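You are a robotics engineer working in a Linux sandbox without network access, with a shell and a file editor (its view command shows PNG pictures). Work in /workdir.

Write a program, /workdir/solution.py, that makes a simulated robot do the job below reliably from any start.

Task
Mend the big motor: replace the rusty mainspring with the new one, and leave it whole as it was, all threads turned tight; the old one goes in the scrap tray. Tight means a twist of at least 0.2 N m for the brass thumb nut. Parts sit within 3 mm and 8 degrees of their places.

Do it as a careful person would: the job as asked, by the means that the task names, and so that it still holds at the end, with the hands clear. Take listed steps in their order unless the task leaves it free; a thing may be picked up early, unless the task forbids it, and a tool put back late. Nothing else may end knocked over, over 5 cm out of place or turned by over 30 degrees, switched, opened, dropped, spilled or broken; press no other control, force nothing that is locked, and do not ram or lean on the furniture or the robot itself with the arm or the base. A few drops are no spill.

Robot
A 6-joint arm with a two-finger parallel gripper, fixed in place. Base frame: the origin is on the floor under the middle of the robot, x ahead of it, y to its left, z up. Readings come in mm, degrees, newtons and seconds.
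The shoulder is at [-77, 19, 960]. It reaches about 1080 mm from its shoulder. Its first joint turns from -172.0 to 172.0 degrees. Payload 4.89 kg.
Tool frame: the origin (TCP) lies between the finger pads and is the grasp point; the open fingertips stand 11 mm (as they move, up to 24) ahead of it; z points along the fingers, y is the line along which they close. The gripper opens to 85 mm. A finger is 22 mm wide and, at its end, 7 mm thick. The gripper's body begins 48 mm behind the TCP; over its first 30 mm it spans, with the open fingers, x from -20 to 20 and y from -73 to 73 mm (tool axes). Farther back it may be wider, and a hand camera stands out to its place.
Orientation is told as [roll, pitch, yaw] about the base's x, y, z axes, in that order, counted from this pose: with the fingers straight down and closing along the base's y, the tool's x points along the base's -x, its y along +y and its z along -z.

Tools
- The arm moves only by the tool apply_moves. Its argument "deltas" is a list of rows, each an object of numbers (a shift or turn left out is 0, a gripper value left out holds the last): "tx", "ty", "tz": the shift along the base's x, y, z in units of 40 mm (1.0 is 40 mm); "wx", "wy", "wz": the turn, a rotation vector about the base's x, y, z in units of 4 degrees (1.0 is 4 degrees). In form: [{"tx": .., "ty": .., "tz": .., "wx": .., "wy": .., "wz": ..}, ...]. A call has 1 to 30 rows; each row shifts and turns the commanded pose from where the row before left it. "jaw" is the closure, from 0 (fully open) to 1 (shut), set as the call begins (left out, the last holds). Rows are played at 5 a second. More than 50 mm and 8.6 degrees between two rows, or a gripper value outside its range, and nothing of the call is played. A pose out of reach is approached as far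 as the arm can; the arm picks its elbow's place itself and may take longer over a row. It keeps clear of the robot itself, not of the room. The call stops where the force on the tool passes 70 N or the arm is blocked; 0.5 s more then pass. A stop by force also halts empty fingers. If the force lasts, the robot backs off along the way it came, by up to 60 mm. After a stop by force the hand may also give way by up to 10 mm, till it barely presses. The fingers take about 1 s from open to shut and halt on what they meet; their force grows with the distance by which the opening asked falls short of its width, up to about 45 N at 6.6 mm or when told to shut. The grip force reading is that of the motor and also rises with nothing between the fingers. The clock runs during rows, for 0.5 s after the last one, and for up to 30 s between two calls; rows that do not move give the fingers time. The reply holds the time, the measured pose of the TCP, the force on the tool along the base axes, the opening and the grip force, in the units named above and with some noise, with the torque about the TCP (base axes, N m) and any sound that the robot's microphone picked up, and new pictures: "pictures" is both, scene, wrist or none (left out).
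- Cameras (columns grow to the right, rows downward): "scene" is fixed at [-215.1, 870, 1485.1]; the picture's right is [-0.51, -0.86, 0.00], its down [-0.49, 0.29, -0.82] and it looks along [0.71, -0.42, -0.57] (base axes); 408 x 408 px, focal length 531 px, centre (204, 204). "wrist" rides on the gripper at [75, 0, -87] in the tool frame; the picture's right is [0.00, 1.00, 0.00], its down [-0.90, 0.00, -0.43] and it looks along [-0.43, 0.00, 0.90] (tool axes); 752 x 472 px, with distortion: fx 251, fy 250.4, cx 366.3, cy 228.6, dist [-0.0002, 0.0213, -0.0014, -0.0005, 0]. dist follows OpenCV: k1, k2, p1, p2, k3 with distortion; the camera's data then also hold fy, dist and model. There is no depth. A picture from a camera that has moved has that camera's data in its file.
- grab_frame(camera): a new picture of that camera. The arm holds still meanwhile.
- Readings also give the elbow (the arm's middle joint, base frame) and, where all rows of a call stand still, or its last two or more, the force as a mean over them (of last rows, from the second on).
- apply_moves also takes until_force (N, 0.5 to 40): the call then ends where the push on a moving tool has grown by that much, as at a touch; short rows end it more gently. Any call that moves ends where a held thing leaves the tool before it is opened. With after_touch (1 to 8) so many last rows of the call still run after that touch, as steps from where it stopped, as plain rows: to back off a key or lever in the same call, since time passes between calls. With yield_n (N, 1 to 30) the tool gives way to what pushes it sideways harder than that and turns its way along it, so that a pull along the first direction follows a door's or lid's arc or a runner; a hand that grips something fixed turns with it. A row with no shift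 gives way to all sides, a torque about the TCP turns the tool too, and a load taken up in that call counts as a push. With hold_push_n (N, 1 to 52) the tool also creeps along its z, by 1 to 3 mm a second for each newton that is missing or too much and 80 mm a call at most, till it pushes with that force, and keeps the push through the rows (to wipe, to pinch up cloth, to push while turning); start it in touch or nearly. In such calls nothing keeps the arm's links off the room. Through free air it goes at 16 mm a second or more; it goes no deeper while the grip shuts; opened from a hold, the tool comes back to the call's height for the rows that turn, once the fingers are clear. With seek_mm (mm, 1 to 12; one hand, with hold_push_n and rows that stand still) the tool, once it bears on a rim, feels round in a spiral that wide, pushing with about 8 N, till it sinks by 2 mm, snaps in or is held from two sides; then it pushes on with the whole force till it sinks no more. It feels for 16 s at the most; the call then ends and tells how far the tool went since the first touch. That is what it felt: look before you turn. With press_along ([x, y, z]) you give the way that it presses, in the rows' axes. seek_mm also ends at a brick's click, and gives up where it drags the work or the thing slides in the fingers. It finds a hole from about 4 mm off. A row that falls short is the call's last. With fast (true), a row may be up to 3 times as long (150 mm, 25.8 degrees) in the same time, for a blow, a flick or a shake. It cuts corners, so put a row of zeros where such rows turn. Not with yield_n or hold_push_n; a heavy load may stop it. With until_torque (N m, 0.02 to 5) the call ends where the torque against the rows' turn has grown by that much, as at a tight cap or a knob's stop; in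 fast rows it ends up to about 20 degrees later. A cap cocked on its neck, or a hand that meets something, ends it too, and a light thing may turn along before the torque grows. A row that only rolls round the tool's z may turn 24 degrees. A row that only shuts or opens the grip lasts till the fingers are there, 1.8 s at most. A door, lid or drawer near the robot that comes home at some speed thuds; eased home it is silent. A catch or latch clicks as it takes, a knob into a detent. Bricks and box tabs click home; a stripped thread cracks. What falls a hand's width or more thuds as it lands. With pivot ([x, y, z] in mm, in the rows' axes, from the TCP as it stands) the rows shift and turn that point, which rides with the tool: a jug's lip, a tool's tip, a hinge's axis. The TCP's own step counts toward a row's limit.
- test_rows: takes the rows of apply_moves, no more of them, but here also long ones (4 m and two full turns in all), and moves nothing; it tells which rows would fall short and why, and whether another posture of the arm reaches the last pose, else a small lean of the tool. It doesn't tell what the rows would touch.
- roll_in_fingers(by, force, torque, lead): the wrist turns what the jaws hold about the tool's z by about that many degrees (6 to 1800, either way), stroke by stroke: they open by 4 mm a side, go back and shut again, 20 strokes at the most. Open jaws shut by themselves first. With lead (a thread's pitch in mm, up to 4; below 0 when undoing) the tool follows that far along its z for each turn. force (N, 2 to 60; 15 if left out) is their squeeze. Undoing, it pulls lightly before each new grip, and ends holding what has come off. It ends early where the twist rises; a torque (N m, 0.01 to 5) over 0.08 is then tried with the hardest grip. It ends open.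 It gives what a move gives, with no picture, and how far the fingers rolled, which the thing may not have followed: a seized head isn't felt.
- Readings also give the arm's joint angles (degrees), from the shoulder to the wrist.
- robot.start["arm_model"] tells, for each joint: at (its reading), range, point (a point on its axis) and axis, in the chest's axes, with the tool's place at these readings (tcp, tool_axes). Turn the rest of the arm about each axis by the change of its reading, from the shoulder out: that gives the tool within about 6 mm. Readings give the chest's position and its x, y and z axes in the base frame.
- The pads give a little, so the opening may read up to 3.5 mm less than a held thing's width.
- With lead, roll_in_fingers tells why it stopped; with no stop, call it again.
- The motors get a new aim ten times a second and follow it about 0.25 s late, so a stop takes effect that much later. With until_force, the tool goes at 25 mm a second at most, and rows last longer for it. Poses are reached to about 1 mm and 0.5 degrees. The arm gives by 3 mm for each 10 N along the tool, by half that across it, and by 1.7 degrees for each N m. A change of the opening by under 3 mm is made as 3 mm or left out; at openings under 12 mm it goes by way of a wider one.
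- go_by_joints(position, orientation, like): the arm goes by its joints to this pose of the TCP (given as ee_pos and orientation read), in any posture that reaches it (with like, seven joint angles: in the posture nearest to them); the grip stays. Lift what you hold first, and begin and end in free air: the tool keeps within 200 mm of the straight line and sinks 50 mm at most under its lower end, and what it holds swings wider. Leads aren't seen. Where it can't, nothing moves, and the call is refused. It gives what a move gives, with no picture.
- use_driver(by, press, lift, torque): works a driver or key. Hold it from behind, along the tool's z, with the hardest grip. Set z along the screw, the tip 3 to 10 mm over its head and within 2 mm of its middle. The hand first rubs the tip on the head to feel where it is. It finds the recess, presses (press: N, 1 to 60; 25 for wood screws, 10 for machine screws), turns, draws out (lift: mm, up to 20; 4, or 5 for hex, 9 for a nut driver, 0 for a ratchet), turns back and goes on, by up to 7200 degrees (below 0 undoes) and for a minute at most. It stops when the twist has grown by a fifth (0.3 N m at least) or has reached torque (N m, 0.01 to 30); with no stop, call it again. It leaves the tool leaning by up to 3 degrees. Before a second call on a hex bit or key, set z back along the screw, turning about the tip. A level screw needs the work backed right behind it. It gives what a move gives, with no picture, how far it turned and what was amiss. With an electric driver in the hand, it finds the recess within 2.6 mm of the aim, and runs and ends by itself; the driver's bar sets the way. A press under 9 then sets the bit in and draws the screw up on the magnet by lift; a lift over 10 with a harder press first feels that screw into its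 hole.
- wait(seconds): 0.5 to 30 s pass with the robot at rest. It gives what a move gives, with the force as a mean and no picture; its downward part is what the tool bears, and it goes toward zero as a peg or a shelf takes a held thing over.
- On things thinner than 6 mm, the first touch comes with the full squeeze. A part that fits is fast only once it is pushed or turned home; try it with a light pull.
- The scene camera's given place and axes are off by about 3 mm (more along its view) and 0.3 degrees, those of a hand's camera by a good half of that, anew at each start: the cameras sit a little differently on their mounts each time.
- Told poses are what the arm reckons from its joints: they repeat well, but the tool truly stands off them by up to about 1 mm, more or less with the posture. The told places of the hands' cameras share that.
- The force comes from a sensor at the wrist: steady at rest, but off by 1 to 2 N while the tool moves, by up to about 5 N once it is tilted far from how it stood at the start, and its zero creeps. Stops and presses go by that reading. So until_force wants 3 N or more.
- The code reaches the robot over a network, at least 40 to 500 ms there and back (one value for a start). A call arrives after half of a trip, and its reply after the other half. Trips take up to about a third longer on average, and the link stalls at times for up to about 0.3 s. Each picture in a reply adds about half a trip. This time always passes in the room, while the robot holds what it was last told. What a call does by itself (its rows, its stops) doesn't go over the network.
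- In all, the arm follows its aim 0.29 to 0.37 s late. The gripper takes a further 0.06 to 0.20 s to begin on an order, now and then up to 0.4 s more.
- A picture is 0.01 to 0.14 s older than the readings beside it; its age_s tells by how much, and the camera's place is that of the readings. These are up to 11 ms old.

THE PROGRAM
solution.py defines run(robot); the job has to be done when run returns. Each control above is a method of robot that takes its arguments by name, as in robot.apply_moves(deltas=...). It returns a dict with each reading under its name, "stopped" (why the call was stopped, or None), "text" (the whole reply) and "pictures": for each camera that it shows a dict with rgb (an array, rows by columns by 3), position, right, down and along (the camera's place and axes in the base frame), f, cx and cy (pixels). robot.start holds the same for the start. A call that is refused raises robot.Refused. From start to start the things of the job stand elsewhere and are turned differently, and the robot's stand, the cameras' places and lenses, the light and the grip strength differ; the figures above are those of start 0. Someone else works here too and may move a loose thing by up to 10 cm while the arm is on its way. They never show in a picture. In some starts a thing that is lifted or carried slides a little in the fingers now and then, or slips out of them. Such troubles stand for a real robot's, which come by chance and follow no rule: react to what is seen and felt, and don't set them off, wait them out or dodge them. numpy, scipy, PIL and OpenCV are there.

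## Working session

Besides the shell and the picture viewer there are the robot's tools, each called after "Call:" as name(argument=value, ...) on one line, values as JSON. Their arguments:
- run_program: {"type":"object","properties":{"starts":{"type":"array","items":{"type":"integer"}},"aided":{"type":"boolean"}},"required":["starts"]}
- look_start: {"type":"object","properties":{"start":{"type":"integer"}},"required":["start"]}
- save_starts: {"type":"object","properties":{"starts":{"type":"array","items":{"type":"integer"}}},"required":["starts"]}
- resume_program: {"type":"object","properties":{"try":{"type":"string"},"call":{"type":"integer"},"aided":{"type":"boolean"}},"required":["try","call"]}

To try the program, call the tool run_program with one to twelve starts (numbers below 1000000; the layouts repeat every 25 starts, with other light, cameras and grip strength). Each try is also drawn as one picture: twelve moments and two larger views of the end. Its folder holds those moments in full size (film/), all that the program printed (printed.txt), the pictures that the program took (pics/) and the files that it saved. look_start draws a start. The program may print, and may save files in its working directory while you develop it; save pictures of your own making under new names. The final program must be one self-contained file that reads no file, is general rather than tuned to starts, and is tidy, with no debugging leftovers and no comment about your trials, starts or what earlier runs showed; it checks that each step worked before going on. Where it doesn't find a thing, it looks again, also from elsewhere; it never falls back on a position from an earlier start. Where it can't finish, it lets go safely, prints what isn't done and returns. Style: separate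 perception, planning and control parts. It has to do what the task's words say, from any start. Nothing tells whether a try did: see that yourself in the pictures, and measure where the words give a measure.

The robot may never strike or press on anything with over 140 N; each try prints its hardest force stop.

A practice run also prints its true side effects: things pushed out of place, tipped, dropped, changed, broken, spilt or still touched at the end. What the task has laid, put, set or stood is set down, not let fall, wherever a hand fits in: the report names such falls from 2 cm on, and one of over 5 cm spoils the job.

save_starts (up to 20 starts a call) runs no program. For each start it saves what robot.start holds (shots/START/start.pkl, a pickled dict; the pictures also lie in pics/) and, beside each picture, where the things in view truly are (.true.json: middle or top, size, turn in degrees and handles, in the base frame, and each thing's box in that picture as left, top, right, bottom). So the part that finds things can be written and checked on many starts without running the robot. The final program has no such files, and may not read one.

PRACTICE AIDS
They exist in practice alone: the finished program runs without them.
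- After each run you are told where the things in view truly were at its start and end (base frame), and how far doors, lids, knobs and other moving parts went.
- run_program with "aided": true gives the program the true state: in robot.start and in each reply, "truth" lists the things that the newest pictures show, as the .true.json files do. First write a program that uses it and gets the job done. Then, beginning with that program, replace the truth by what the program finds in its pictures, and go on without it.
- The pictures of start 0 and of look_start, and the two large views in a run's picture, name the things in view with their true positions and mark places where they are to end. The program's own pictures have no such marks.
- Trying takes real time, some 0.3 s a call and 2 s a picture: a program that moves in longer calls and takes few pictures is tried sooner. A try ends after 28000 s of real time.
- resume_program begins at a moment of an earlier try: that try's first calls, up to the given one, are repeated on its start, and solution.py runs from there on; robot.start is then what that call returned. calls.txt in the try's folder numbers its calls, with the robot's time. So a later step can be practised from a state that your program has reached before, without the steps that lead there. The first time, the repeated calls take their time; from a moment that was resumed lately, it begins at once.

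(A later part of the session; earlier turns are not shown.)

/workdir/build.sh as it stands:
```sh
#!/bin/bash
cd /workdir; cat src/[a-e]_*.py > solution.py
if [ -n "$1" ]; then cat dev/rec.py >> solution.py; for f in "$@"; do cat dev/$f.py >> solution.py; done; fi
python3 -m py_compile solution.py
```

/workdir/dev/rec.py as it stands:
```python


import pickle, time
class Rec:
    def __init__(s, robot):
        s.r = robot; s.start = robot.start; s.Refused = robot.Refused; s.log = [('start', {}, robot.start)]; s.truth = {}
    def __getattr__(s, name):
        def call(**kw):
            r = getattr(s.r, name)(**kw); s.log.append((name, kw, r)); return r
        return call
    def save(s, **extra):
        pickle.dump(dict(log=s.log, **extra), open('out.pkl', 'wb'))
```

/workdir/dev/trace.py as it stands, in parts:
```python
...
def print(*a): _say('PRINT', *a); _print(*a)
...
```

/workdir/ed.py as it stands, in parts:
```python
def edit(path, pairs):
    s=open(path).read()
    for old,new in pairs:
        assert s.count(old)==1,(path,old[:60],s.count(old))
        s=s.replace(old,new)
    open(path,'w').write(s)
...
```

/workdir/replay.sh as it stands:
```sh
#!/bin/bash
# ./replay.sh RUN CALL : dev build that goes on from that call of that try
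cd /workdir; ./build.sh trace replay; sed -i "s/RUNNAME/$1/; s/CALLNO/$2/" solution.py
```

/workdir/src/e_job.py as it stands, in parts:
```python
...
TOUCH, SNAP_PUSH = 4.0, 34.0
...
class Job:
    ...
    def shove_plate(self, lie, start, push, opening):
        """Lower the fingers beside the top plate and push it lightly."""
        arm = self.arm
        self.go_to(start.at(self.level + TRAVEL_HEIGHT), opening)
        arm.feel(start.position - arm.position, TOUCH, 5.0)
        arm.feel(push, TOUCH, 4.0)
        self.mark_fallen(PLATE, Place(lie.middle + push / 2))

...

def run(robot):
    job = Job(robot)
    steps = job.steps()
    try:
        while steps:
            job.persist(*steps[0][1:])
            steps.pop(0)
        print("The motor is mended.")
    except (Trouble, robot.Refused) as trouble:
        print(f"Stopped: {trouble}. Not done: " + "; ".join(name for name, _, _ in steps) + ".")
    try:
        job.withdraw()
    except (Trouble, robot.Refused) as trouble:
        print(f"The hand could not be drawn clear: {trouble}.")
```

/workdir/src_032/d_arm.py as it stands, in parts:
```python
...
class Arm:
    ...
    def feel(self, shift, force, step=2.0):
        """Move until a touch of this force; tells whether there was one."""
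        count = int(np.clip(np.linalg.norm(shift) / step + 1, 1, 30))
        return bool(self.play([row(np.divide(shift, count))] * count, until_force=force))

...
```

```bash
cd /workdir && sed -n 1,520p src/b_see.py
```

```text
# ======================================================================================================
# Perception
# ======================================================================================================

FINGER_ROW = 262    # above this row the hand camera's picture is free of the fingers


class View:
    """A picture with its camera. The mount is the camera's true shift and turn from its told place."""

    def __init__(self, picture, mount=(0, 0, 0, 0, 0, 0)):
        self.rgb = picture["rgb"]
        self.told_origin = np.asarray(picture["position"], float)
        self.told_axes = np.column_stack([picture["right"], picture["down"], picture["along"]])
        self.focal = np.array([picture["f"], picture.get("fy", picture["f"])])
        self.centre = np.array([picture["cx"], picture["cy"]])
        self.distortion = np.asarray(picture.get("dist", np.zeros(5)), float)
        self.remount(mount)

    def remount(self, mount):
        self.origin = self.told_origin + self.told_axes @ mount[:3]
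        self.axes = self.told_axes @ Rotation.from_rotvec(mount[3:6], degrees=True).as_matrix()

    def project(self, points):
        local = (np.asarray(points, float) - self.origin) @ self.axes
        depth = np.maximum(local[..., 2], 1.0)
        x, y = local[..., 0] / depth, local[..., 1] / depth
        k1, k2, p1, p2, k3 = self.distortion
        r2 = np.minimum(x * x + y * y, 9.0)
        gain = 1 + r2 * (k1 + r2 * (k2 + r2 * k3))
        bent = np.stack([x * gain + 2 * p1 * x * y + p2 * (r2 + 2 * x * x),
                         y * gain + 2 * p2 * x * y + p1 * (r2 + 2 * y * y)], -1)
        return bent * self.focal + self.centre

    def pixel_size(self, point):
        return float((point - self.origin) @ self.axes[:, 2] / self.focal[0])

    def behind(self, point, z):
        """Where the line of sight through a point meets this height."""
        return self.origin + (point - self.origin) * (z - self.origin[2]) / (point[2] - self.origin[2])

    def plan_view(self, grid, last_row=None, image=None):
        """The picture, or another in its stead, laid onto a level grid; and the cells shown above a row."""
        pixels = self.project(grid.points()).astype(np.float32)
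        rows, columns = self.rgb.shape[:2]
        shown = ((pixels >= 1) & (pixels <= (columns - 2, (last_row or rows) - 2))).all(-1)
        plan = cv2.remap(self.rgb if image is None else image, pixels[..., 0], pixels[..., 1], cv2.INTER_CUBIC,
                         borderMode=cv2.BORDER_REPLICATE)
        return plan.astype(np.float32), shown


@dataclass(frozen=True, eq=False)
class Grid:
    """Square cells on a level plane; half counts the cells from the middle to each side."""
    middle: np.ndarray
    half: int
    cell: float

    def point(self, column, row):
        column, row = np.broadcast_arrays(column, row)
        return self.middle + self.cell * np.stack([column - self.half, row - self.half, 0 * row], -1)

    def points(self):
        cells = np.arange(2 * self.half + 1)
        return self.point(cells[None, :], cells[:, None])

    def cells(self, points):
        return (np.asarray(points)[..., :2] - self.middle[:2]) / self.cell + self.half

    def covered(self, place, size):
        return place.covers(self.points(), size)


# ---- Edges -------------------------------------------------------------------------------------------

def edge_directions(image, sigma):
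    """Each cell's edge normal as a complex number of twice its angle, near unit size on a clear edge."""
    smooth = cv2.GaussianBlur(np.sqrt(image + 4), (0, 0), sigma)
    slope = (cv2.Sobel(smooth, cv2.CV_32F, 1, 0) + 1j * cv2.Sobel(smooth, cv2.CV_32F, 0, 1)) * (sigma / 8)
    doubled = (slope * slope).sum(-1)
    size = np.abs(doubled)
    return doubled / ((size + 0.03) ** 0.75 * (size + 1.0) ** 0.25)


def stamp(points, normals, half):
    """A kernel that sums how well edge directions agree with these normals at these offsets, in cells."""
    kernel = np.zeros((2 * half + 1, 2 * half + 1), np.complex64)
    values = agreement_weights(normals)
    corner, share = np.divmod(points + half, 1.0)
    for step in ((0, 0), (0, 1), (1, 0), (1, 1)):
        columns, rows = (corner + step).astype(int).T
        np.add.at(kernel, (rows, columns), values * np.where(step, share, 1 - share).prod(1))
    return kernel[::-1, ::-1]


def agreement_weights(normals):
    """Each normal counts by its length."""
    lengths = np.hypot(*normals.T) + 1e-9
    return (normals[:, 0] - 1j * normals[:, 1]) ** 2 / lengths / lengths.sum()


def edge_template(edge, yaw, to_camera, grid):
    rotation = turn("z", yaw)[:2, :2]
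    points, normals = edge.points @ rotation.T, edge.normals @ rotation.T
    if edge.near_side:
        facing = normals @ to_camera[:2] >= 0.3 * flat(to_camera)
        points, normals = points[facing], normals[facing]
    return stamp(points / grid.cell, normals, grid.half)


def edge_scorer(view, edges, grid, last_row=None):
    """A function of the yaw that tells how well the edges fit (0 to 1) with the foot in each cell."""
    layers = []
    for edge in edges:
        layer = Grid(grid.middle + edge.height * UP, int(np.hypot(*edge.points.T).max() / grid.cell) + 4, grid.cell)
        image, shown = view.plan_view(replace(layer, half=layer.half + grid.half), last_row)
        sigma = np.hypot(0.7 * max(view.pixel_size(layer.middle), grid.cell), edge.blur) / grid.cell
        layers.append((edge, layer, edge_directions(image, sigma) * shown))

    def scores(yaw):
        fits = [fftconvolve(directions, edge_template(edge, yaw, view.origin - layer.middle, layer), "valid").real
                for edge, layer, directions in layers]
        weights = np.array([edge.weight for edge in edges])
        return np.tensordot(weights, fits, 1) / weights.clip(0).sum()

    return scores


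def vertex(before, at, after):
    """Where the parabola through three evenly spaced values peaks, from the middle one."""
    bend = before - 2 * at + after
    return float(np.clip(0.5 * (before - after) / bend, -1, 1)) if bend < 0 else 0.0


def summit(scores, grid):
    row, column = np.unravel_index(np.argmax(scores), scores.shape)
    if not (0 < row < 2 * grid.half and 0 < column < 2 * grid.half):
        return grid.point(column, row), 0.0
    point = grid.point(column + vertex(*scores[row, column - 1:column + 2]),
                       row + vertex(*scores[row - 1:row + 2, column]))
    return point, float(scores[row, column])


def match(view, edges, place, search, cell=0.25, swing=0.0, last_row=None):
    """The place near the given one at which the edges fit best, and how well they do."""
    grid = Grid(place.foot, int(search / cell) + 1, cell)
    scorer = edge_scorer(view, edges, grid, last_row)
    step = 1.2 * cell
    yaws = place.yaw + step * np.arange(-np.ceil(swing / step), np.ceil(swing / step) + 1)
    fits = [summit(scorer(yaw), grid) for yaw in yaws]
    scores = [score for _, score in fits]
    best = int(np.argmax(scores))
    if not 0 < best < len(yaws) - 1:
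        return Place(fits[best][0], yaws[best]), scores[best]
    yaw = yaws[best] + step * vertex(*scores[best - 1:best + 2])
    foot, score = summit(scorer(yaw), grid)
    return Place(foot, yaw), score


# ---- Colours -----------------------------------------------------------------------------------------

def tint(image, sigma=0.8):
    """Red and blue against green, and the brightness, all as logarithms."""
    red, green, blue = np.moveaxis(np.log(np.maximum(cv2.GaussianBlur(image, (0, 0), sigma), 0) + 6), -1, 0)
    return np.stack([red - green, blue - green, green], -1)


def tint_around(view, point, inner, outer):
    """The middling tint in a level ring around a point."""
    grid = Grid(point, 24, outer / 24)
    distance = np.linalg.norm(grid.points() - point, axis=-1)
    return np.median(tint(view.plan_view(grid)[0])[(distance >= inner) & (distance <= outer)], axis=0)


def usual_light(view):
    return np.log(np.median(view.rgb[:FINGER_ROW, :, 1]) + 6)


def disc(diameter):
    return cv2.getStructuringElement(cv2.MORPH_ELLIPSE, (int(diameter) | 1,) * 2)


def borders(view, colour, grid, last_row=None):
    """The borders of the green or the red patches, in cells of the grid."""
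    image, shown = view.plan_view(grid, last_row)
    red, blue, _ = np.moveaxis(tint(image), -1, 0)
    mask = (red < -0.1) & (blue < 0.03) if colour == "green" else (red > 0.45) & (blue > -0.3)
    mask = cv2.morphologyEx((mask & shown).astype(np.uint8), cv2.MORPH_OPEN, disc(3))
    mask = cv2.morphologyEx(mask, cv2.MORPH_CLOSE, disc(12 / grid.cell))
    return cv2.findContours(mask, cv2.RETR_EXTERNAL, cv2.CHAIN_APPROX_SIMPLE)[0]


def patches(view, colour, grid, size, last_row=None, tolerance=1.0):
    """Green or red patches that are about as large as the given box, the best fitting first."""
    found = []
    for border in borders(view, colour, grid, last_row):
        middle, box, angle = cv2.minAreaRect(border)
        misfit = np.abs(np.log((np.sort(box)[::-1] + 1) * grid.cell / size)).sum()
        if misfit < tolerance:
            found.append((misfit, Place(grid.point(*middle), angle + (90 if box[1] > box[0] else 0))))
    return [place for _, place in sorted(found, key=lambda item: item[0])]


def has_colour(view, part, place):
    """Whether the top of a part in that place would show the right colour; brass may glare white."""
    red, blue, light = tint_around(view, place.point(up=part.height), 4, min(part.width / 2 - 1, 22))
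    warm, dark = red - blue > 0.48, light < usual_light(view) - 0.25
    return {"black": dark and not warm, "steel": not warm, "brass": warm or light > np.log(200),
            "rust": warm and dark, "blue": blue > red}[part.colour]


# ---- The bench ---------------------------------------------------------------------------------------

def bare_bench(view, grid):
    """The cells in which the picture shows nothing but the bench, and the cells that it shows at all.

    A wooden floor may have nearly the bench's colour, so any sharp change of colour counts as not bare.
    """
    image, shown = view.plan_view(grid, FINGER_ROW)
    tints = tint(cv2.morphologyEx(image, cv2.MORPH_CLOSE, disc(10 / grid.cell)), 3.0 / grid.cell)
    near = shown & (np.linalg.norm(grid.points()[..., :2] - view.origin[:2], axis=-1) < 260)
    bright = near & (tints[..., 2] >= np.median(tints[near][:, 2]))
    red, blue, light = np.moveaxis(tints - np.median(tints[bright], axis=0), -1, 0)
    like = (red / 0.2) ** 2 + (blue / 0.3) ** 2 + (np.minimum(light, 0) / 0.7) ** 2 < 1
    change = np.hypot(*np.gradient(red - blue, grid.cell))
    lines, count = ndimage.label(change > 0.016, np.ones((3, 3)))
    sharp = np.r_[False, ndimage.maximum(change, lines, np.arange(1, count + 1)) > 0.03]
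    return like & ~sharp[lines] & shown, shown


def bench_edges(bare, seen, grid):
    """The long straight borders of the bare cells, each as its outward normal and its offset along that."""
    border = bare & ndimage.binary_dilation(seen & ~bare)
    lines = cv2.HoughLines(border.astype(np.uint8), 2, np.radians(0.5), int(330 / grid.cell))
    edges = []
    for distance, angle in [] if lines is None else lines[:, 0]:
        normal = np.array([np.cos(angle), np.sin(angle)])
        away = (distance - grid.half * normal.sum()) * grid.cell
        normal *= np.sign(away)
        if abs(away) > 90 and all(normal @ other < 0.9 for other, _ in edges):
            edges.append((normal, normal @ grid.middle[:2] + abs(away)))
    return edges


def sight_tray(view, around, tolerance=1.0):
    """The scrap tray's place, if the picture shows a red patch of its size."""
    for patch in patches(view, "red", Grid(around + TRAY_HEIGHT * UP, 330, 1.5), TRAY_SIZE, FINGER_ROW, tolerance):
        return Place(at_height(patch.foot, around[2]), patch.yaw)
    return None


# ---- Loose parts -------------------------------------------------------------------------------------

def fit_plate(view, edges, guess):
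    """The top plate's place and score. Its holes repeat, so the fit moves on while a neighbour is better."""
    for _ in range(10):
        before, (guess, _) = guess, match(view, edges, guess, 20.0, cell=0.6, swing=5.0)
        if flat(guess.foot - before.foot) < 6:
            break
    return match(view, edges, guess, 1.5, cell=0.25, swing=0.9)


def sight_part(view, part, guess, search, between_fingers=False):
    """The part's place, if it is seen upright near the guess."""
    place, score = match(view, part.edges, guess, search) if part.steps else fit_plate(view, part.edges, guess)
    return place if score > (0.6 if between_fingers else 1.0) * part.clear_score else None


def plate_way_round(view, place):
    """The top plate's place, turned end for end if its holes for the arbor and the pin say so."""
    ends = [place, Place(place.foot, place.yaw + 180)]
    return max(ends, key=lambda end: match(view, PLATE_KEY, end, 0.8)[1])


def likely_places(view, part, grid):
    """Where in a wide view the part may stand, the likeliest place first."""
    if part is PLATE:
        found = patches(view, "green", replace(grid, middle=grid.middle + part.height * UP), PLATE_SIZE, tolerance=1.6)
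        return [Place(patch.foot - part.height * UP, patch.yaw) for patch in found]
    scores = edge_scorer(view, part.edges, grid, FINGER_ROW)(0.0)
    peaks = (scores == ndimage.maximum_filter(scores, int(20 / grid.cell))) & (scores > 0.45 * part.clear_score)
    found = [Place(grid.point(column, row)) for row, column in np.argwhere(peaks)[np.argsort(-scores[peaks])]]
    return [place for place in found if has_colour(view, part, place)]


# ---- Parts that have fallen --------------------------------------------------------------------------

def new_things(before, after, grid, known):
    """Points at which two views from one pose differ, other than by the known (part, place) pairs.

    The poses never quite agree, so the old picture is tried both fixed to the bench and fixed to the hand.
    """
    image, shown = after.plan_view(grid)
    olds = [tint(old) for old, _ in (before.plan_view(grid), after.plan_view(grid, image=before.rgb))]
    new = tint(image)
    new -= np.median((new - olds[0])[shown], axis=0)
    slack = disc(4 / grid.cell)
    excess = [np.maximum(new - cv2.dilate(old, slack), cv2.erode(old, slack) - new).clip(0) for old in olds]
    changed = shown & (np.linalg.norm(np.divide(excess, (0.07, 0.14, 0.5)), axis=-1).min(0) > 1)
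    for part, place in known:
        for height in np.linspace(0, part.height, 3):
            cast = Place(after.behind(place.point(up=height), grid.middle[2]), place.yaw)
            changed &= ~grid.covered(cast, np.add(footprint(part), 5))
    changed = cv2.morphologyEx(changed.astype(np.uint8), cv2.MORPH_OPEN, disc(6 / grid.cell))
    changed = cv2.morphologyEx(changed, cv2.MORPH_CLOSE, disc(12 / grid.cell))
    _, _, boxes, middles = cv2.connectedComponentsWithStats(changed)
    return [grid.point(*middle) for middle, box in zip(middles[1:], boxes[1:]) if 80 < box[4] * grid.cell ** 2 < 6000]


def outline(part, slant):
    """The edges of a round part that show to an eye on its y side, at this angle from its axis (radians).

    They are its rims and the streaks of light along its flanks, and come as points a millimetre apart,
    counted from the part's middle, with their directions. Bores count thrice, as they tell the ends apart.
    """
    points, directions = [], []
    rims = [(radius, z) for radius, *ends in part.steps for z in ends]
    rims = [rim for last, rim in zip([(0, 0)] + rims, rims) if flat(np.subtract(rim, last)) > 2]
    for radius, z in rims + 3 * list(part.bores):
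        angles = np.arange(0, 2 * np.pi, 1 / radius)
        points += [np.column_stack([radius * np.cos(angles), radius * np.sin(angles), z + 0 * angles])]
        directions += [np.column_stack([-np.sin(angles), np.cos(angles), 0 * angles])]
    flanks = [(radius * np.cos(angle), radius * np.sin(angle), z) for radius, bottom, top in part.steps
              for angle in np.linspace(0, np.pi, 6) for z in np.arange(bottom + 0.5, top)]
    points, directions = np.concatenate(points + [flanks]), np.concatenate(directions + [[UP] * len(flanks)])
    x, y, z = points.T
    sine, cosine = np.sin(slant) + 1e-6, np.cos(slant) + 1e-6
    hidden = np.zeros(len(points), bool)
    for radius, bottom, top in part.steps:
        enter, leave = np.sort([(bottom + 0.2 - z) / cosine, (top - 0.2 - z) / cosine], axis=0)
        nearest = np.clip(-y / sine, np.maximum(enter, 0), leave)
        hidden |= (leave > 0) & (np.hypot(x, y + nearest * sine) < radius - 0.2)
    return points[~hidden] - part.height / 2 * UP, directions[~hidden]


def drawn_outline(view, part, lie):
    """The pixels and normals of a round part's edges in a view, and a weight that grows with their length."""
    to_eye = unit(view.origin - lie.middle)
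    side = unit(np.cross(to_eye + 1e-6, lie.axis))
    axes = np.array([side, np.cross(lie.axis, side), lie.axis])
    points, directions = outline(part, np.arccos(np.clip(to_eye @ lie.axis, -1, 1)))
    pixels = view.project(lie.middle + points @ axes)
    along = view.project(lie.middle + (points + 0.1 * directions) @ axes) - pixels
    length = 10 * np.hypot(*along.T).sum() * view.pixel_size(lie.middle)
    return pixels, along[:, ::-1] * (1, -1), np.sqrt(length / (16 * part.radius))


def trial_axes(part):
    """Directions all over the sphere, with those among them at which the part rests on the bench."""
    tilts = sorted({*part.rests, *range(12, 180, 13)})
    return [turn("yz", (tilt, yaw)) @ UP for tilt in tilts
            for yaw in np.linspace(0, 360, int(30 * np.sin(np.radians(tilt))) + 1, endpoint=False)]


class LieFinder:
    """Fits a round part's outline to several views of it, on a bench at that level."""

    def __init__(self, views, part, level):
        self.views, self.part, self.level = views, part, level
        images = [view.rgb.astype(np.float32) for view in views]
        self.fields = [edge_directions(image, 0.9) for image in images]
        self.lights = [tint(image, 3.0)[..., 2] - usual_light(view) for image, view in zip(images, views)]

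    def bright_as_it_should_be(self, middles):
        light = np.mean([ndimage.map_coordinates(light, view.project(middles).T[::-1], order=1)
                         for view, light in zip(self.views, self.lights)], axis=0)
        return {"brass": light > -0.9, "black": light < -0.4}.get(self.part.colour, True)

    def likelihood(self, lie):
        """How likely a lie is: most of all at rest on the bench, least of all sunk into it."""
        gap = underside(self.part, lie) - self.level
        unrest = (gap / 2.5) ** 2 + min(abs(lie.tilt - rest) / 10 for rest in self.part.rests) ** 2
        return np.interp(gap, (-8, -2), (0.5, 1.0)) * (0.85 + 0.15 * np.exp(-unrest))

    def rough_lies(self, middles):
        """For each direction of the part's axis, the best of the given middles: (score, lie) pairs."""
        part, around, windows = self.part, middles.mean(0), []
        for view in self.views:
            centre = view.project(around)
            offsets = np.round(view.project(middles) - centre).astype(int)
            reach = np.abs(offsets).max()
            half = int(1.6 * np.hypot(part.radius, part.height / 2) / view.pixel_size(around)) + 3
            crop = cv2.getRectSubPix(view.rgb, (2 * (reach + half) + 1,) * 2, tuple(centre), patchType=cv2.CV_32F)
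            windows.append((view, centre, half, edge_directions(crop, 1.2), tuple((offsets + reach).T[::-1])))
        plausible, found = self.bright_as_it_should_be(middles), []
        for axis in trial_axes(part):
            scores = 0
            for view, centre, half, directions, cells in windows:
                pixels, normals, weight = drawn_outline(view, part, Lie(around, axis))
                scores += weight * fftconvolve(directions, stamp(pixels - centre, normals, half), "valid").real[cells]
            scores *= plausible * self.likelihood(Lie(middles, axis)) / len(windows)
            found.append((scores.max(), Lie(middles[np.argmax(scores)], axis)))
        return found

    def score(self, lie):
        fits = []
        for view, field in zip(self.views, self.fields):
            pixels, normals, weight = drawn_outline(view, self.part, lie)
            fits.append(weight * ndimage.map_coordinates(field, pixels.T[::-1], order=1) @ agreement_weights(normals))
        return float(np.mean(fits).real * self.likelihood(lie) * np.all(self.bright_as_it_should_be(lie.middle[None])))

    def refine(self, rough):
        across = np.linalg.svd(rough.axis[None])[2][1:]

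        def lie_for(state):
            return Lie(rough.middle + state[:3], unit(rough.axis + state[3:] @ across / 15))

        options = {"initial_simplex": np.vstack([np.zeros(5), 1.2 * np.eye(5)]), "xatol": 0.1, "fatol": 0.002}
        best = minimize(lambda state: -self.score(lie_for(state)), np.zeros(5), method="Nelder-Mead", options=options)
        return lie_for(best.x)

    def find_near(self, line):
        """The score and the lie that fit best near a line, given as points from the bench upward."""
        span = np.arange(-1, 1.01, 0.05) * (10 + 0.6 * self.part.radius)
        middles = (line[:, None] + [(x, y, 0) for x in span for y in span]).reshape(-1, 3)
        starts = []
        for layer in np.array_split(middles, 2):
            taken = []
            for _, lie in sorted(self.rough_lies(layer), key=lambda found: -found[0]):
                if len(taken) < 7 and all(lie.axis @ other.axis < 0.8 for other in taken):
                    taken.append(lie)
            starts += taken
        lie = max(map(self.refine, starts), key=self.score)
        return self.score(lie), lie


def sight_fallen_plate(views, guess):
    """How the top plate lies (its axis along its length) and how far it is rolled about that, from several views.

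    A box is fitted to its green outlines. Glare and shade leave parts of those out, so a box that reaches
    beyond them counts as the lesser miss.
    """
    corners = np.array(np.meshgrid(*[(-0.5, 0.5)] * 3)).reshape(3, -1).T * (*PLATE_SIZE, PLATE.height)
    fan = np.array([heading(yaw)[:2] for yaw in range(0, 360, 15)]).T
    grid, reaches = Grid(guess.point(up=PLATE.height), 125, 1.0), []
    for view in views:
        found = [border[:, 0] for border in borders(view, "green", grid) if cv2.contourArea(border) > 80]
        if not found:
            return None
        reaches.append((view.project(grid.point(*np.concatenate(found).T)) @ fan).max(0))

    def misses(state):
        points = state[:3] + corners @ turn("xyz", state[3:]).T
        beyond = np.concatenate([(view.project(points) @ fan).max(0) - reach for view, reach in zip(views, reaches)])
        return np.minimum(beyond, 0.4 * beyond)

    starts = [np.r_[guess.point(up=6 + abs(roll) / 3), roll, 0, guess.yaw] for roll in (-50, 0, 50, 90)]
    best = min((least_squares(misses, start, loss="cauchy") for start in starts), key=lambda fit: fit.cost)
    if np.median(np.abs(best.fun)) > 2:
        return None
    return Lie(best.x[:3], turn("xyz", best.x[3:])[:, 0]), abs(wrap(best.x[3], 180))


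# ---- The motor and the camera's mount ----------------------------------------------------------------

def sight_motor(view, guess):
    """The whole motor's rough place from one view above it, if its knob and nuts are seen near the guess."""
    ends = [Place(guess.foot, guess.yaw + half_turn) for half_turn in (0, 180)]
    motor, score = max((match(view, FITTINGS, end, 70.0, cell=1.0, swing=16.0) for end in ends), key=lambda fit: fit[1])
    return motor if score > 0.4 else None


def sight_base(view, guess):
    """The place of the motor's base from a view straight above it, whatever parts are on it."""
    for search, swing in ((5.0, 2.0), (110.0, 30.0)):
        rough, _ = match(view, BASE, guess, search, cell=0.6 + search / 100, swing=swing)
        place, score = match(view, BASE, rough, 1.5, cell=0.25, swing=0.9)
        if score > 0.35:
            return place
    return None


def fit_mount(views, motor):
    """The hand camera's mount and the motor's place that best explain the top plate's holes.

    Upright views cannot tell the camera's height on the hand from the bench's, so it is left as told.
    """
    holes = [hole for hole in PLATE_HOLES
             if np.hypot(abs(hole[0]) - STUD, hole[1]) > 15 and np.hypot(hole[0] - ARBOR, hole[1]) > 18]
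    along_hand = UP @ views[0].told_axes

    def hole_points(place):
        return np.array([place.point(*hole, PLATE_TOP - 0.2) for hole in holes])

    def misses(state, seen):
        points = hole_points(Place(state[6:9], state[9]))
        for view in views:
            view.remount(state)
        return np.concatenate([view.project(points[found]) - pixels for view, (found, pixels) in zip(views, seen)])

    def costs(state, seen, scale):
        miss = misses(state, seen)
        tempered = miss / (1 + (miss ** 2).sum(1, keepdims=True) / scale ** 2) ** 0.4
        return np.r_[tempered.ravel(), state[:3] / 5, state[3:6] / 0.2, 10 * state[:3] @ along_hand]

    seen = [(slice(None), view.project(hole_points(match(view, FITTINGS, motor, 14.0, cell=0.7)[0]))) for view in views]
    state = least_squares(costs, np.r_[np.zeros(6), motor.foot, motor.yaw], args=(seen, 8.0)).x
    for search in (4.0, 2.0, 1.2):
        seen, points = [], hole_points(Place(state[6:9], state[9]))
        for view in views:
            view.remount(state)
            fits = [match(view, HOLE, Place(point), search, cell=0.2) for point in points]
            found = [i for i, (_, score) in enumerate(fits) if score > 0.3]
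            seen.append((found, view.project(np.reshape([fits[i][0].foot for i in found], (-1, 3)))))
        state = least_squares(costs, state, args=(seen, 0.4 * search)).x
    if np.sum(np.hypot(*misses(state, seen).T) < 0.7) < 15 * len(views):
        raise Trouble("the top plate's holes were not seen clearly")
    return state[:6], Place(state[6:9], state[9])
```

```bash
cd /workdir && cat > /tmp/x.py <<'E'
from ed import *
edit('src/e_job.py',[('''        arm.feel(push, TOUCH, 4.0)
''','''        arm.feel(push, 2 * TOUCH, 4.0)
'''),
('''def run(robot):
    job = Job(robot)
''','''def run(robot):
    """Do the steps in their order. Whatever stops them, the hand is left empty and clear."""
    job = Job(robot)
'''),
('''    except (Trouble, robot.Refused) as trouble:
        print(f"Stopped:''','''    except Exception as trouble:
        print(f"Stopped:''')])
E
python3 -u - < /tmp/x.py; tail -20 src/e_job.py; ./replay.sh 032_start82 150
```

```text
                self.let_go()
        if self.motor:
            self.go_to(overlook(self.motor.foot, 260), opening=85)


def run(robot):
    """Do the steps in their order. Whatever stops them, the hand is left empty and clear."""
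    job = Job(robot)
    steps = job.steps()
    try:
        while steps:
            job.persist(*steps[0][1:])
            steps.pop(0)
        print("The motor is mended.")
    except Exception as trouble:
        print(f"Stopped: {trouble}. Not done: " + "; ".join(name for name, _, _ in steps) + ".")
    try:
        job.withdraw()
    except (Trouble, robot.Refused) as trouble:
        print(f"The hand could not be drawn clear: {trouble}.")
```

Call:
resume_program(try="032_start82", call=150)

```text
start 82: the program ran to its end; ended at 1967 s after 401 calls; force stops 0; side effects: none; picture: runs/035_start82/film.png
truly, at the start (base frame, mm): new mainspring middle [698.0, 509.0, 769.0], turned 169.0 degrees; brass train wheel middle [620.0, 645.0, 795.0], turned -45.0 degrees; green top plate middle [612.0, 654.0, 812.0], turned -45.0 degrees; brass thumb nut middle [567.0, 699.0, 824.0], turned -45.0 degrees; brass thumb nut middle [657.0, 609.0, 824.0], turned -45.0 degrees; black winding knob middle [595.0, 671.0, 832.0], turned -45.0 degrees; rusty mainspring middle [595.0, 671.0, 785.0], turned -45.0 degrees; scrap tray top [820.0, 438.0, 764.0], turned -45.0 degrees; scrap tray middle [820.0, 438.0, 772.0], turned -45.0 degrees
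truly, at the end (base frame, mm): new mainspring middle [595.0, 671.0, 785.0], turned 169.0 degrees; brass train wheel middle [620.0, 646.0, 795.0], turned -44.0 degrees; green top plate middle [612.0, 654.0, 812.0], turned -45.0 degrees; brass thumb nut middle [566.0, 699.0, 824.0], turned 48.0 degrees; brass thumb nut middle [656.0, 609.0, 824.0], turned 22.0 degrees; black winding knob middle [594.0, 671.0, 832.0], turned -45.0 degrees; rusty mainspring middle [820.0, 439.0, 773.0], turned -135.0 degrees; scrap tray top [820.0, 438.0, 764.0], turned -45.0 degrees; big clockwork motor middle [611.0, 654.0, 798.0], turned -45.0 degrees; tachometer spindle middle [791.0, 794.0, 770.0], turned to -0.0 degrees (shut 0.0, open 360.0); hand tachometer middle [834.0, 728.0, 772.0], turned 123.0 degrees; broken mainspring middle [855.0, 603.0, 764.0], turned -45.0 degrees; scrap tray middle [820.0, 438.0, 772.0], turned -45.0 degrees; cork work board middle [640.0, 944.0, 764.0], turned -44.0 degrees; black lead plug middle [859.0, 874.0, 767.0], turned -45.0 degrees
truly, parts that move: tachometer spindle turns from 0 (shut) to 360 (open) degrees: -0 at the start, -0 to -0 on the way, -0 at the end; tachometer pointer turns from 0 (shut) to 270 (open) degrees: 0 at the start, 0 to 0 on the way, 0 at the end; zero button slides from 0 (shut) to 3 (open) mm: -0 at the start, -0 to -0 on the way, -0 at the end; electric motor reversing lever turns from 0 (shut) to 28 (open) degrees: 0 at the start, 0 to 0 on the way, 0 at the end; outer terminal nut turns from 0 (shut) to 360 (open) degrees: -0 at the start, -0 to -0 on the way, -0 at the end; inner terminal nut turns from 0 (shut) to 360 (open) degrees: -0 at the start, -0 to -0 on the way, -0 at the end; smooth black clockwork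 motor winding square turns from 0 (shut) to -360 (open) degrees: 0 at the start, 0 to 0 on the way, 0 at the end; kitchen scale tare button slides from 0 (shut) to 2 (open) mm: -0 at the start, -0 to -0 on the way, -0 at the end
the top plate slipped out of the fingers; trying again
the fingers did not close on the top plate; trying again
the top plate had to be drawn within reach; trying again
the top plate slipped out of the fingers; trying again
The motor is mended.
```

```bash
cd /workdir && awk '$1>=150 && $1<=180' runs/035_start82/trace.txt | grep -E "feel|fallen_plate|way" | cut -c1-170; ./build.sh && cp -r src src_035 && cat > /tmp/x.py <<'E'
import ast,re,collections
s=open('solution.py').read(); t=ast.parse(s)
words=collections.Counter(re.findall(r'[A-Za-z_]\w*',s))
defs=set()
for n in ast.walk(t):
    if isinstance(n,(ast.FunctionDef,ast.ClassDef)): defs.add(n.name)
    if isinstance(n,ast.Name) and isinstance(n.ctx,ast.Store): defs.add(n.id)
    if isinstance(n,ast.alias): defs.add((n.asname or n.name))
    if isinstance(n,ast.Attribute) and isinstance(n.ctx,ast.Store): defs.add(n.attr)
print('unused',[d for d in defs if words[d]<2])
for f in ast.walk(t):
    if isinstance(f,ast.FunctionDef):
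        used={n.id for n in ast.walk(f) if isinstance(n,ast.Name) and isinstance(n.ctx,ast.Load)}
        st={n.id for n in ast.walk(f) if isinstance(n,ast.Name) and isinstance(n.ctx,ast.Store)}|{a.arg for a in f.args.args}
        u=[x for x in st-used if x not in('_','self')]
        if u: print(f.name,u)
print(len(s.splitlines()),max(map(len,s.splitlines())))
for i,l in enumerate(s.splitlines(),1):
    if re.search(r'open\(|truth|pickle|debug|trial|TODO|start ?[0-9]|earlier|runs? ',l,re.I): print(i,l)
print(re.findall(r'\n\n\n\n+',s).__len__(), [s[m.start()-60:m.end()+20] for m in re.finditer(r'[^\n]\n\n# ====',s)])
E
python3 -u - < /tmp/x.py; grep -n "print(" solution.py; md5sum solution.py
```

```text
 150   721s   sight_fallen_plate ((   ) (457.4 887.7 759.5 y137.86)) -> (<459.0 893.6 764.0 tilt 93 to 136> 11.95)
 168   781s   sight_fallen_plate ((   ) (411.6 842.1 759.5 y135.34)) -> (<411.4 846.5 761.4 tilt 93 to 135> 7.01)
 168   781s    way [453.7 804.1 781.9 y-45.1 l0] width 50.70 hold lean 0 [59.9, -0.0, 22.5]
 172   800s     feel ([0.0, 0.0, 87.7] 12.00 3.00) False [454.3, 804.1, 868.0] foot (412.0 846.5 845.5 y134.90) w 50.8
 175   812s     feel ([-0.0, -0.0, -37.0] 4.00 4.00) False [321.2, 802.4, 790.3] foot (363.6 760.1 767.9 y-44.90) w 50.8
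 176   815s     feel ([-0.0, -0.0, -18.0] 4.00 1.00) True [321.1, 802.0, 781.9] foot (363.5 759.7 759.5 y-44.90) w 50.8
unused ['run']
1847 120
550 def trial_axes(part):
588         for axis in trial_axes(part):
0 [' lie):\n    return lie.middle[..., 2] - extent(part, lie, -UP)\n\n# ========================']
189:def footprint(part):
505:            changed &= ~grid.covered(cast, np.add(footprint(part), 5))
1375:        things += [(place, footprint(part)) for part, place in self.places.items() if part is not without]
1477:        self.bench.mark(place, np.add(footprint(part), 18), bare=True)
1533:                print(f"{trouble}; trying again")
1546:            print(dropped)
1841:        print("The motor is mended.")
1843:        print(f"Stopped: {trouble}. Not done: " + "; ".join(name for name, _, _ in steps) + ".")
1847:        print(f"The hand could not be drawn clear: {trouble}.")
6d158d2e57d549e2eb078b7e58ab250b  solution.py
```

```bash
cd /workdir && sed -i 's/trial_axes/candidate_axes/' src/b_see.py && cat > /tmp/x.py <<'E'
import re,glob
fs=sorted(glob.glob('src/[a-e]_*.py'))
for f in fs:
    s=open(f).read()
    s=s.strip('\n')+'\n'
    if f!=fs[0]: s='\n\n'+s
    open(f,'w').write(s)
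E
python3 -u - < /tmp/x.py; ./build.sh; grep -n -B3 -A3 "^# ====" solution.py | grep -v "^--" | cut -c1-60 | head -70; md5sum solution.py; rm -rf src_035; cp -r src src_036
```

```text
88-        return float(np.degrees(np.arctan2(flat(self.axis
89-
90-
91:# =======================================================
92-# The things of the job
93:# =======================================================
94-
95-@dataclass(frozen=True, eq=False)
96-class Edge:
201-    return lie.middle[..., 2] - extent(part, lie, -UP)
202-
203-
204:# ======================================================
205-# Perception
206:# ======================================================
207-
208-FINGER_ROW = 262    # above this row the hand camera's p
209-
711-    return state[:6], Place(state[6:9], state[9])
712-
713-
714:# ======================================================
715-# Planning
716:# ======================================================
717-
718-FIRST_AXIS = np.array([60.0, 0.0, 960.0])
719-SIDE_OFFSET, WRIST_LINK, HAND_LENGTH, ARM_LENGTH = 134.0
1073-    return [(0.0, 0.0, 0.0)] * 2 + turns + rings
1074-
1075-
1076:# =====================================================
1077-# Control
1078:# =====================================================
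1079-
1080-def row(shift=(0, 0, 0), rotation=(0, 0, 0)):
1081-    values = np.r_[np.divide(shift, 40.0), np.divide(ro
1242-        return View(self.robot.grab_frame(camera="scene
1243-
1244-
1245:# =====================================================
1246-# The job
1247:# =====================================================
1248-
1249-BENCH_GUESS = 760.0      # a usual bench height, only t
1250-TOUCH, SNAP_PUSH = 4.0, 34.0
2c657b21e977673af6567072f0193968  solution.py
```

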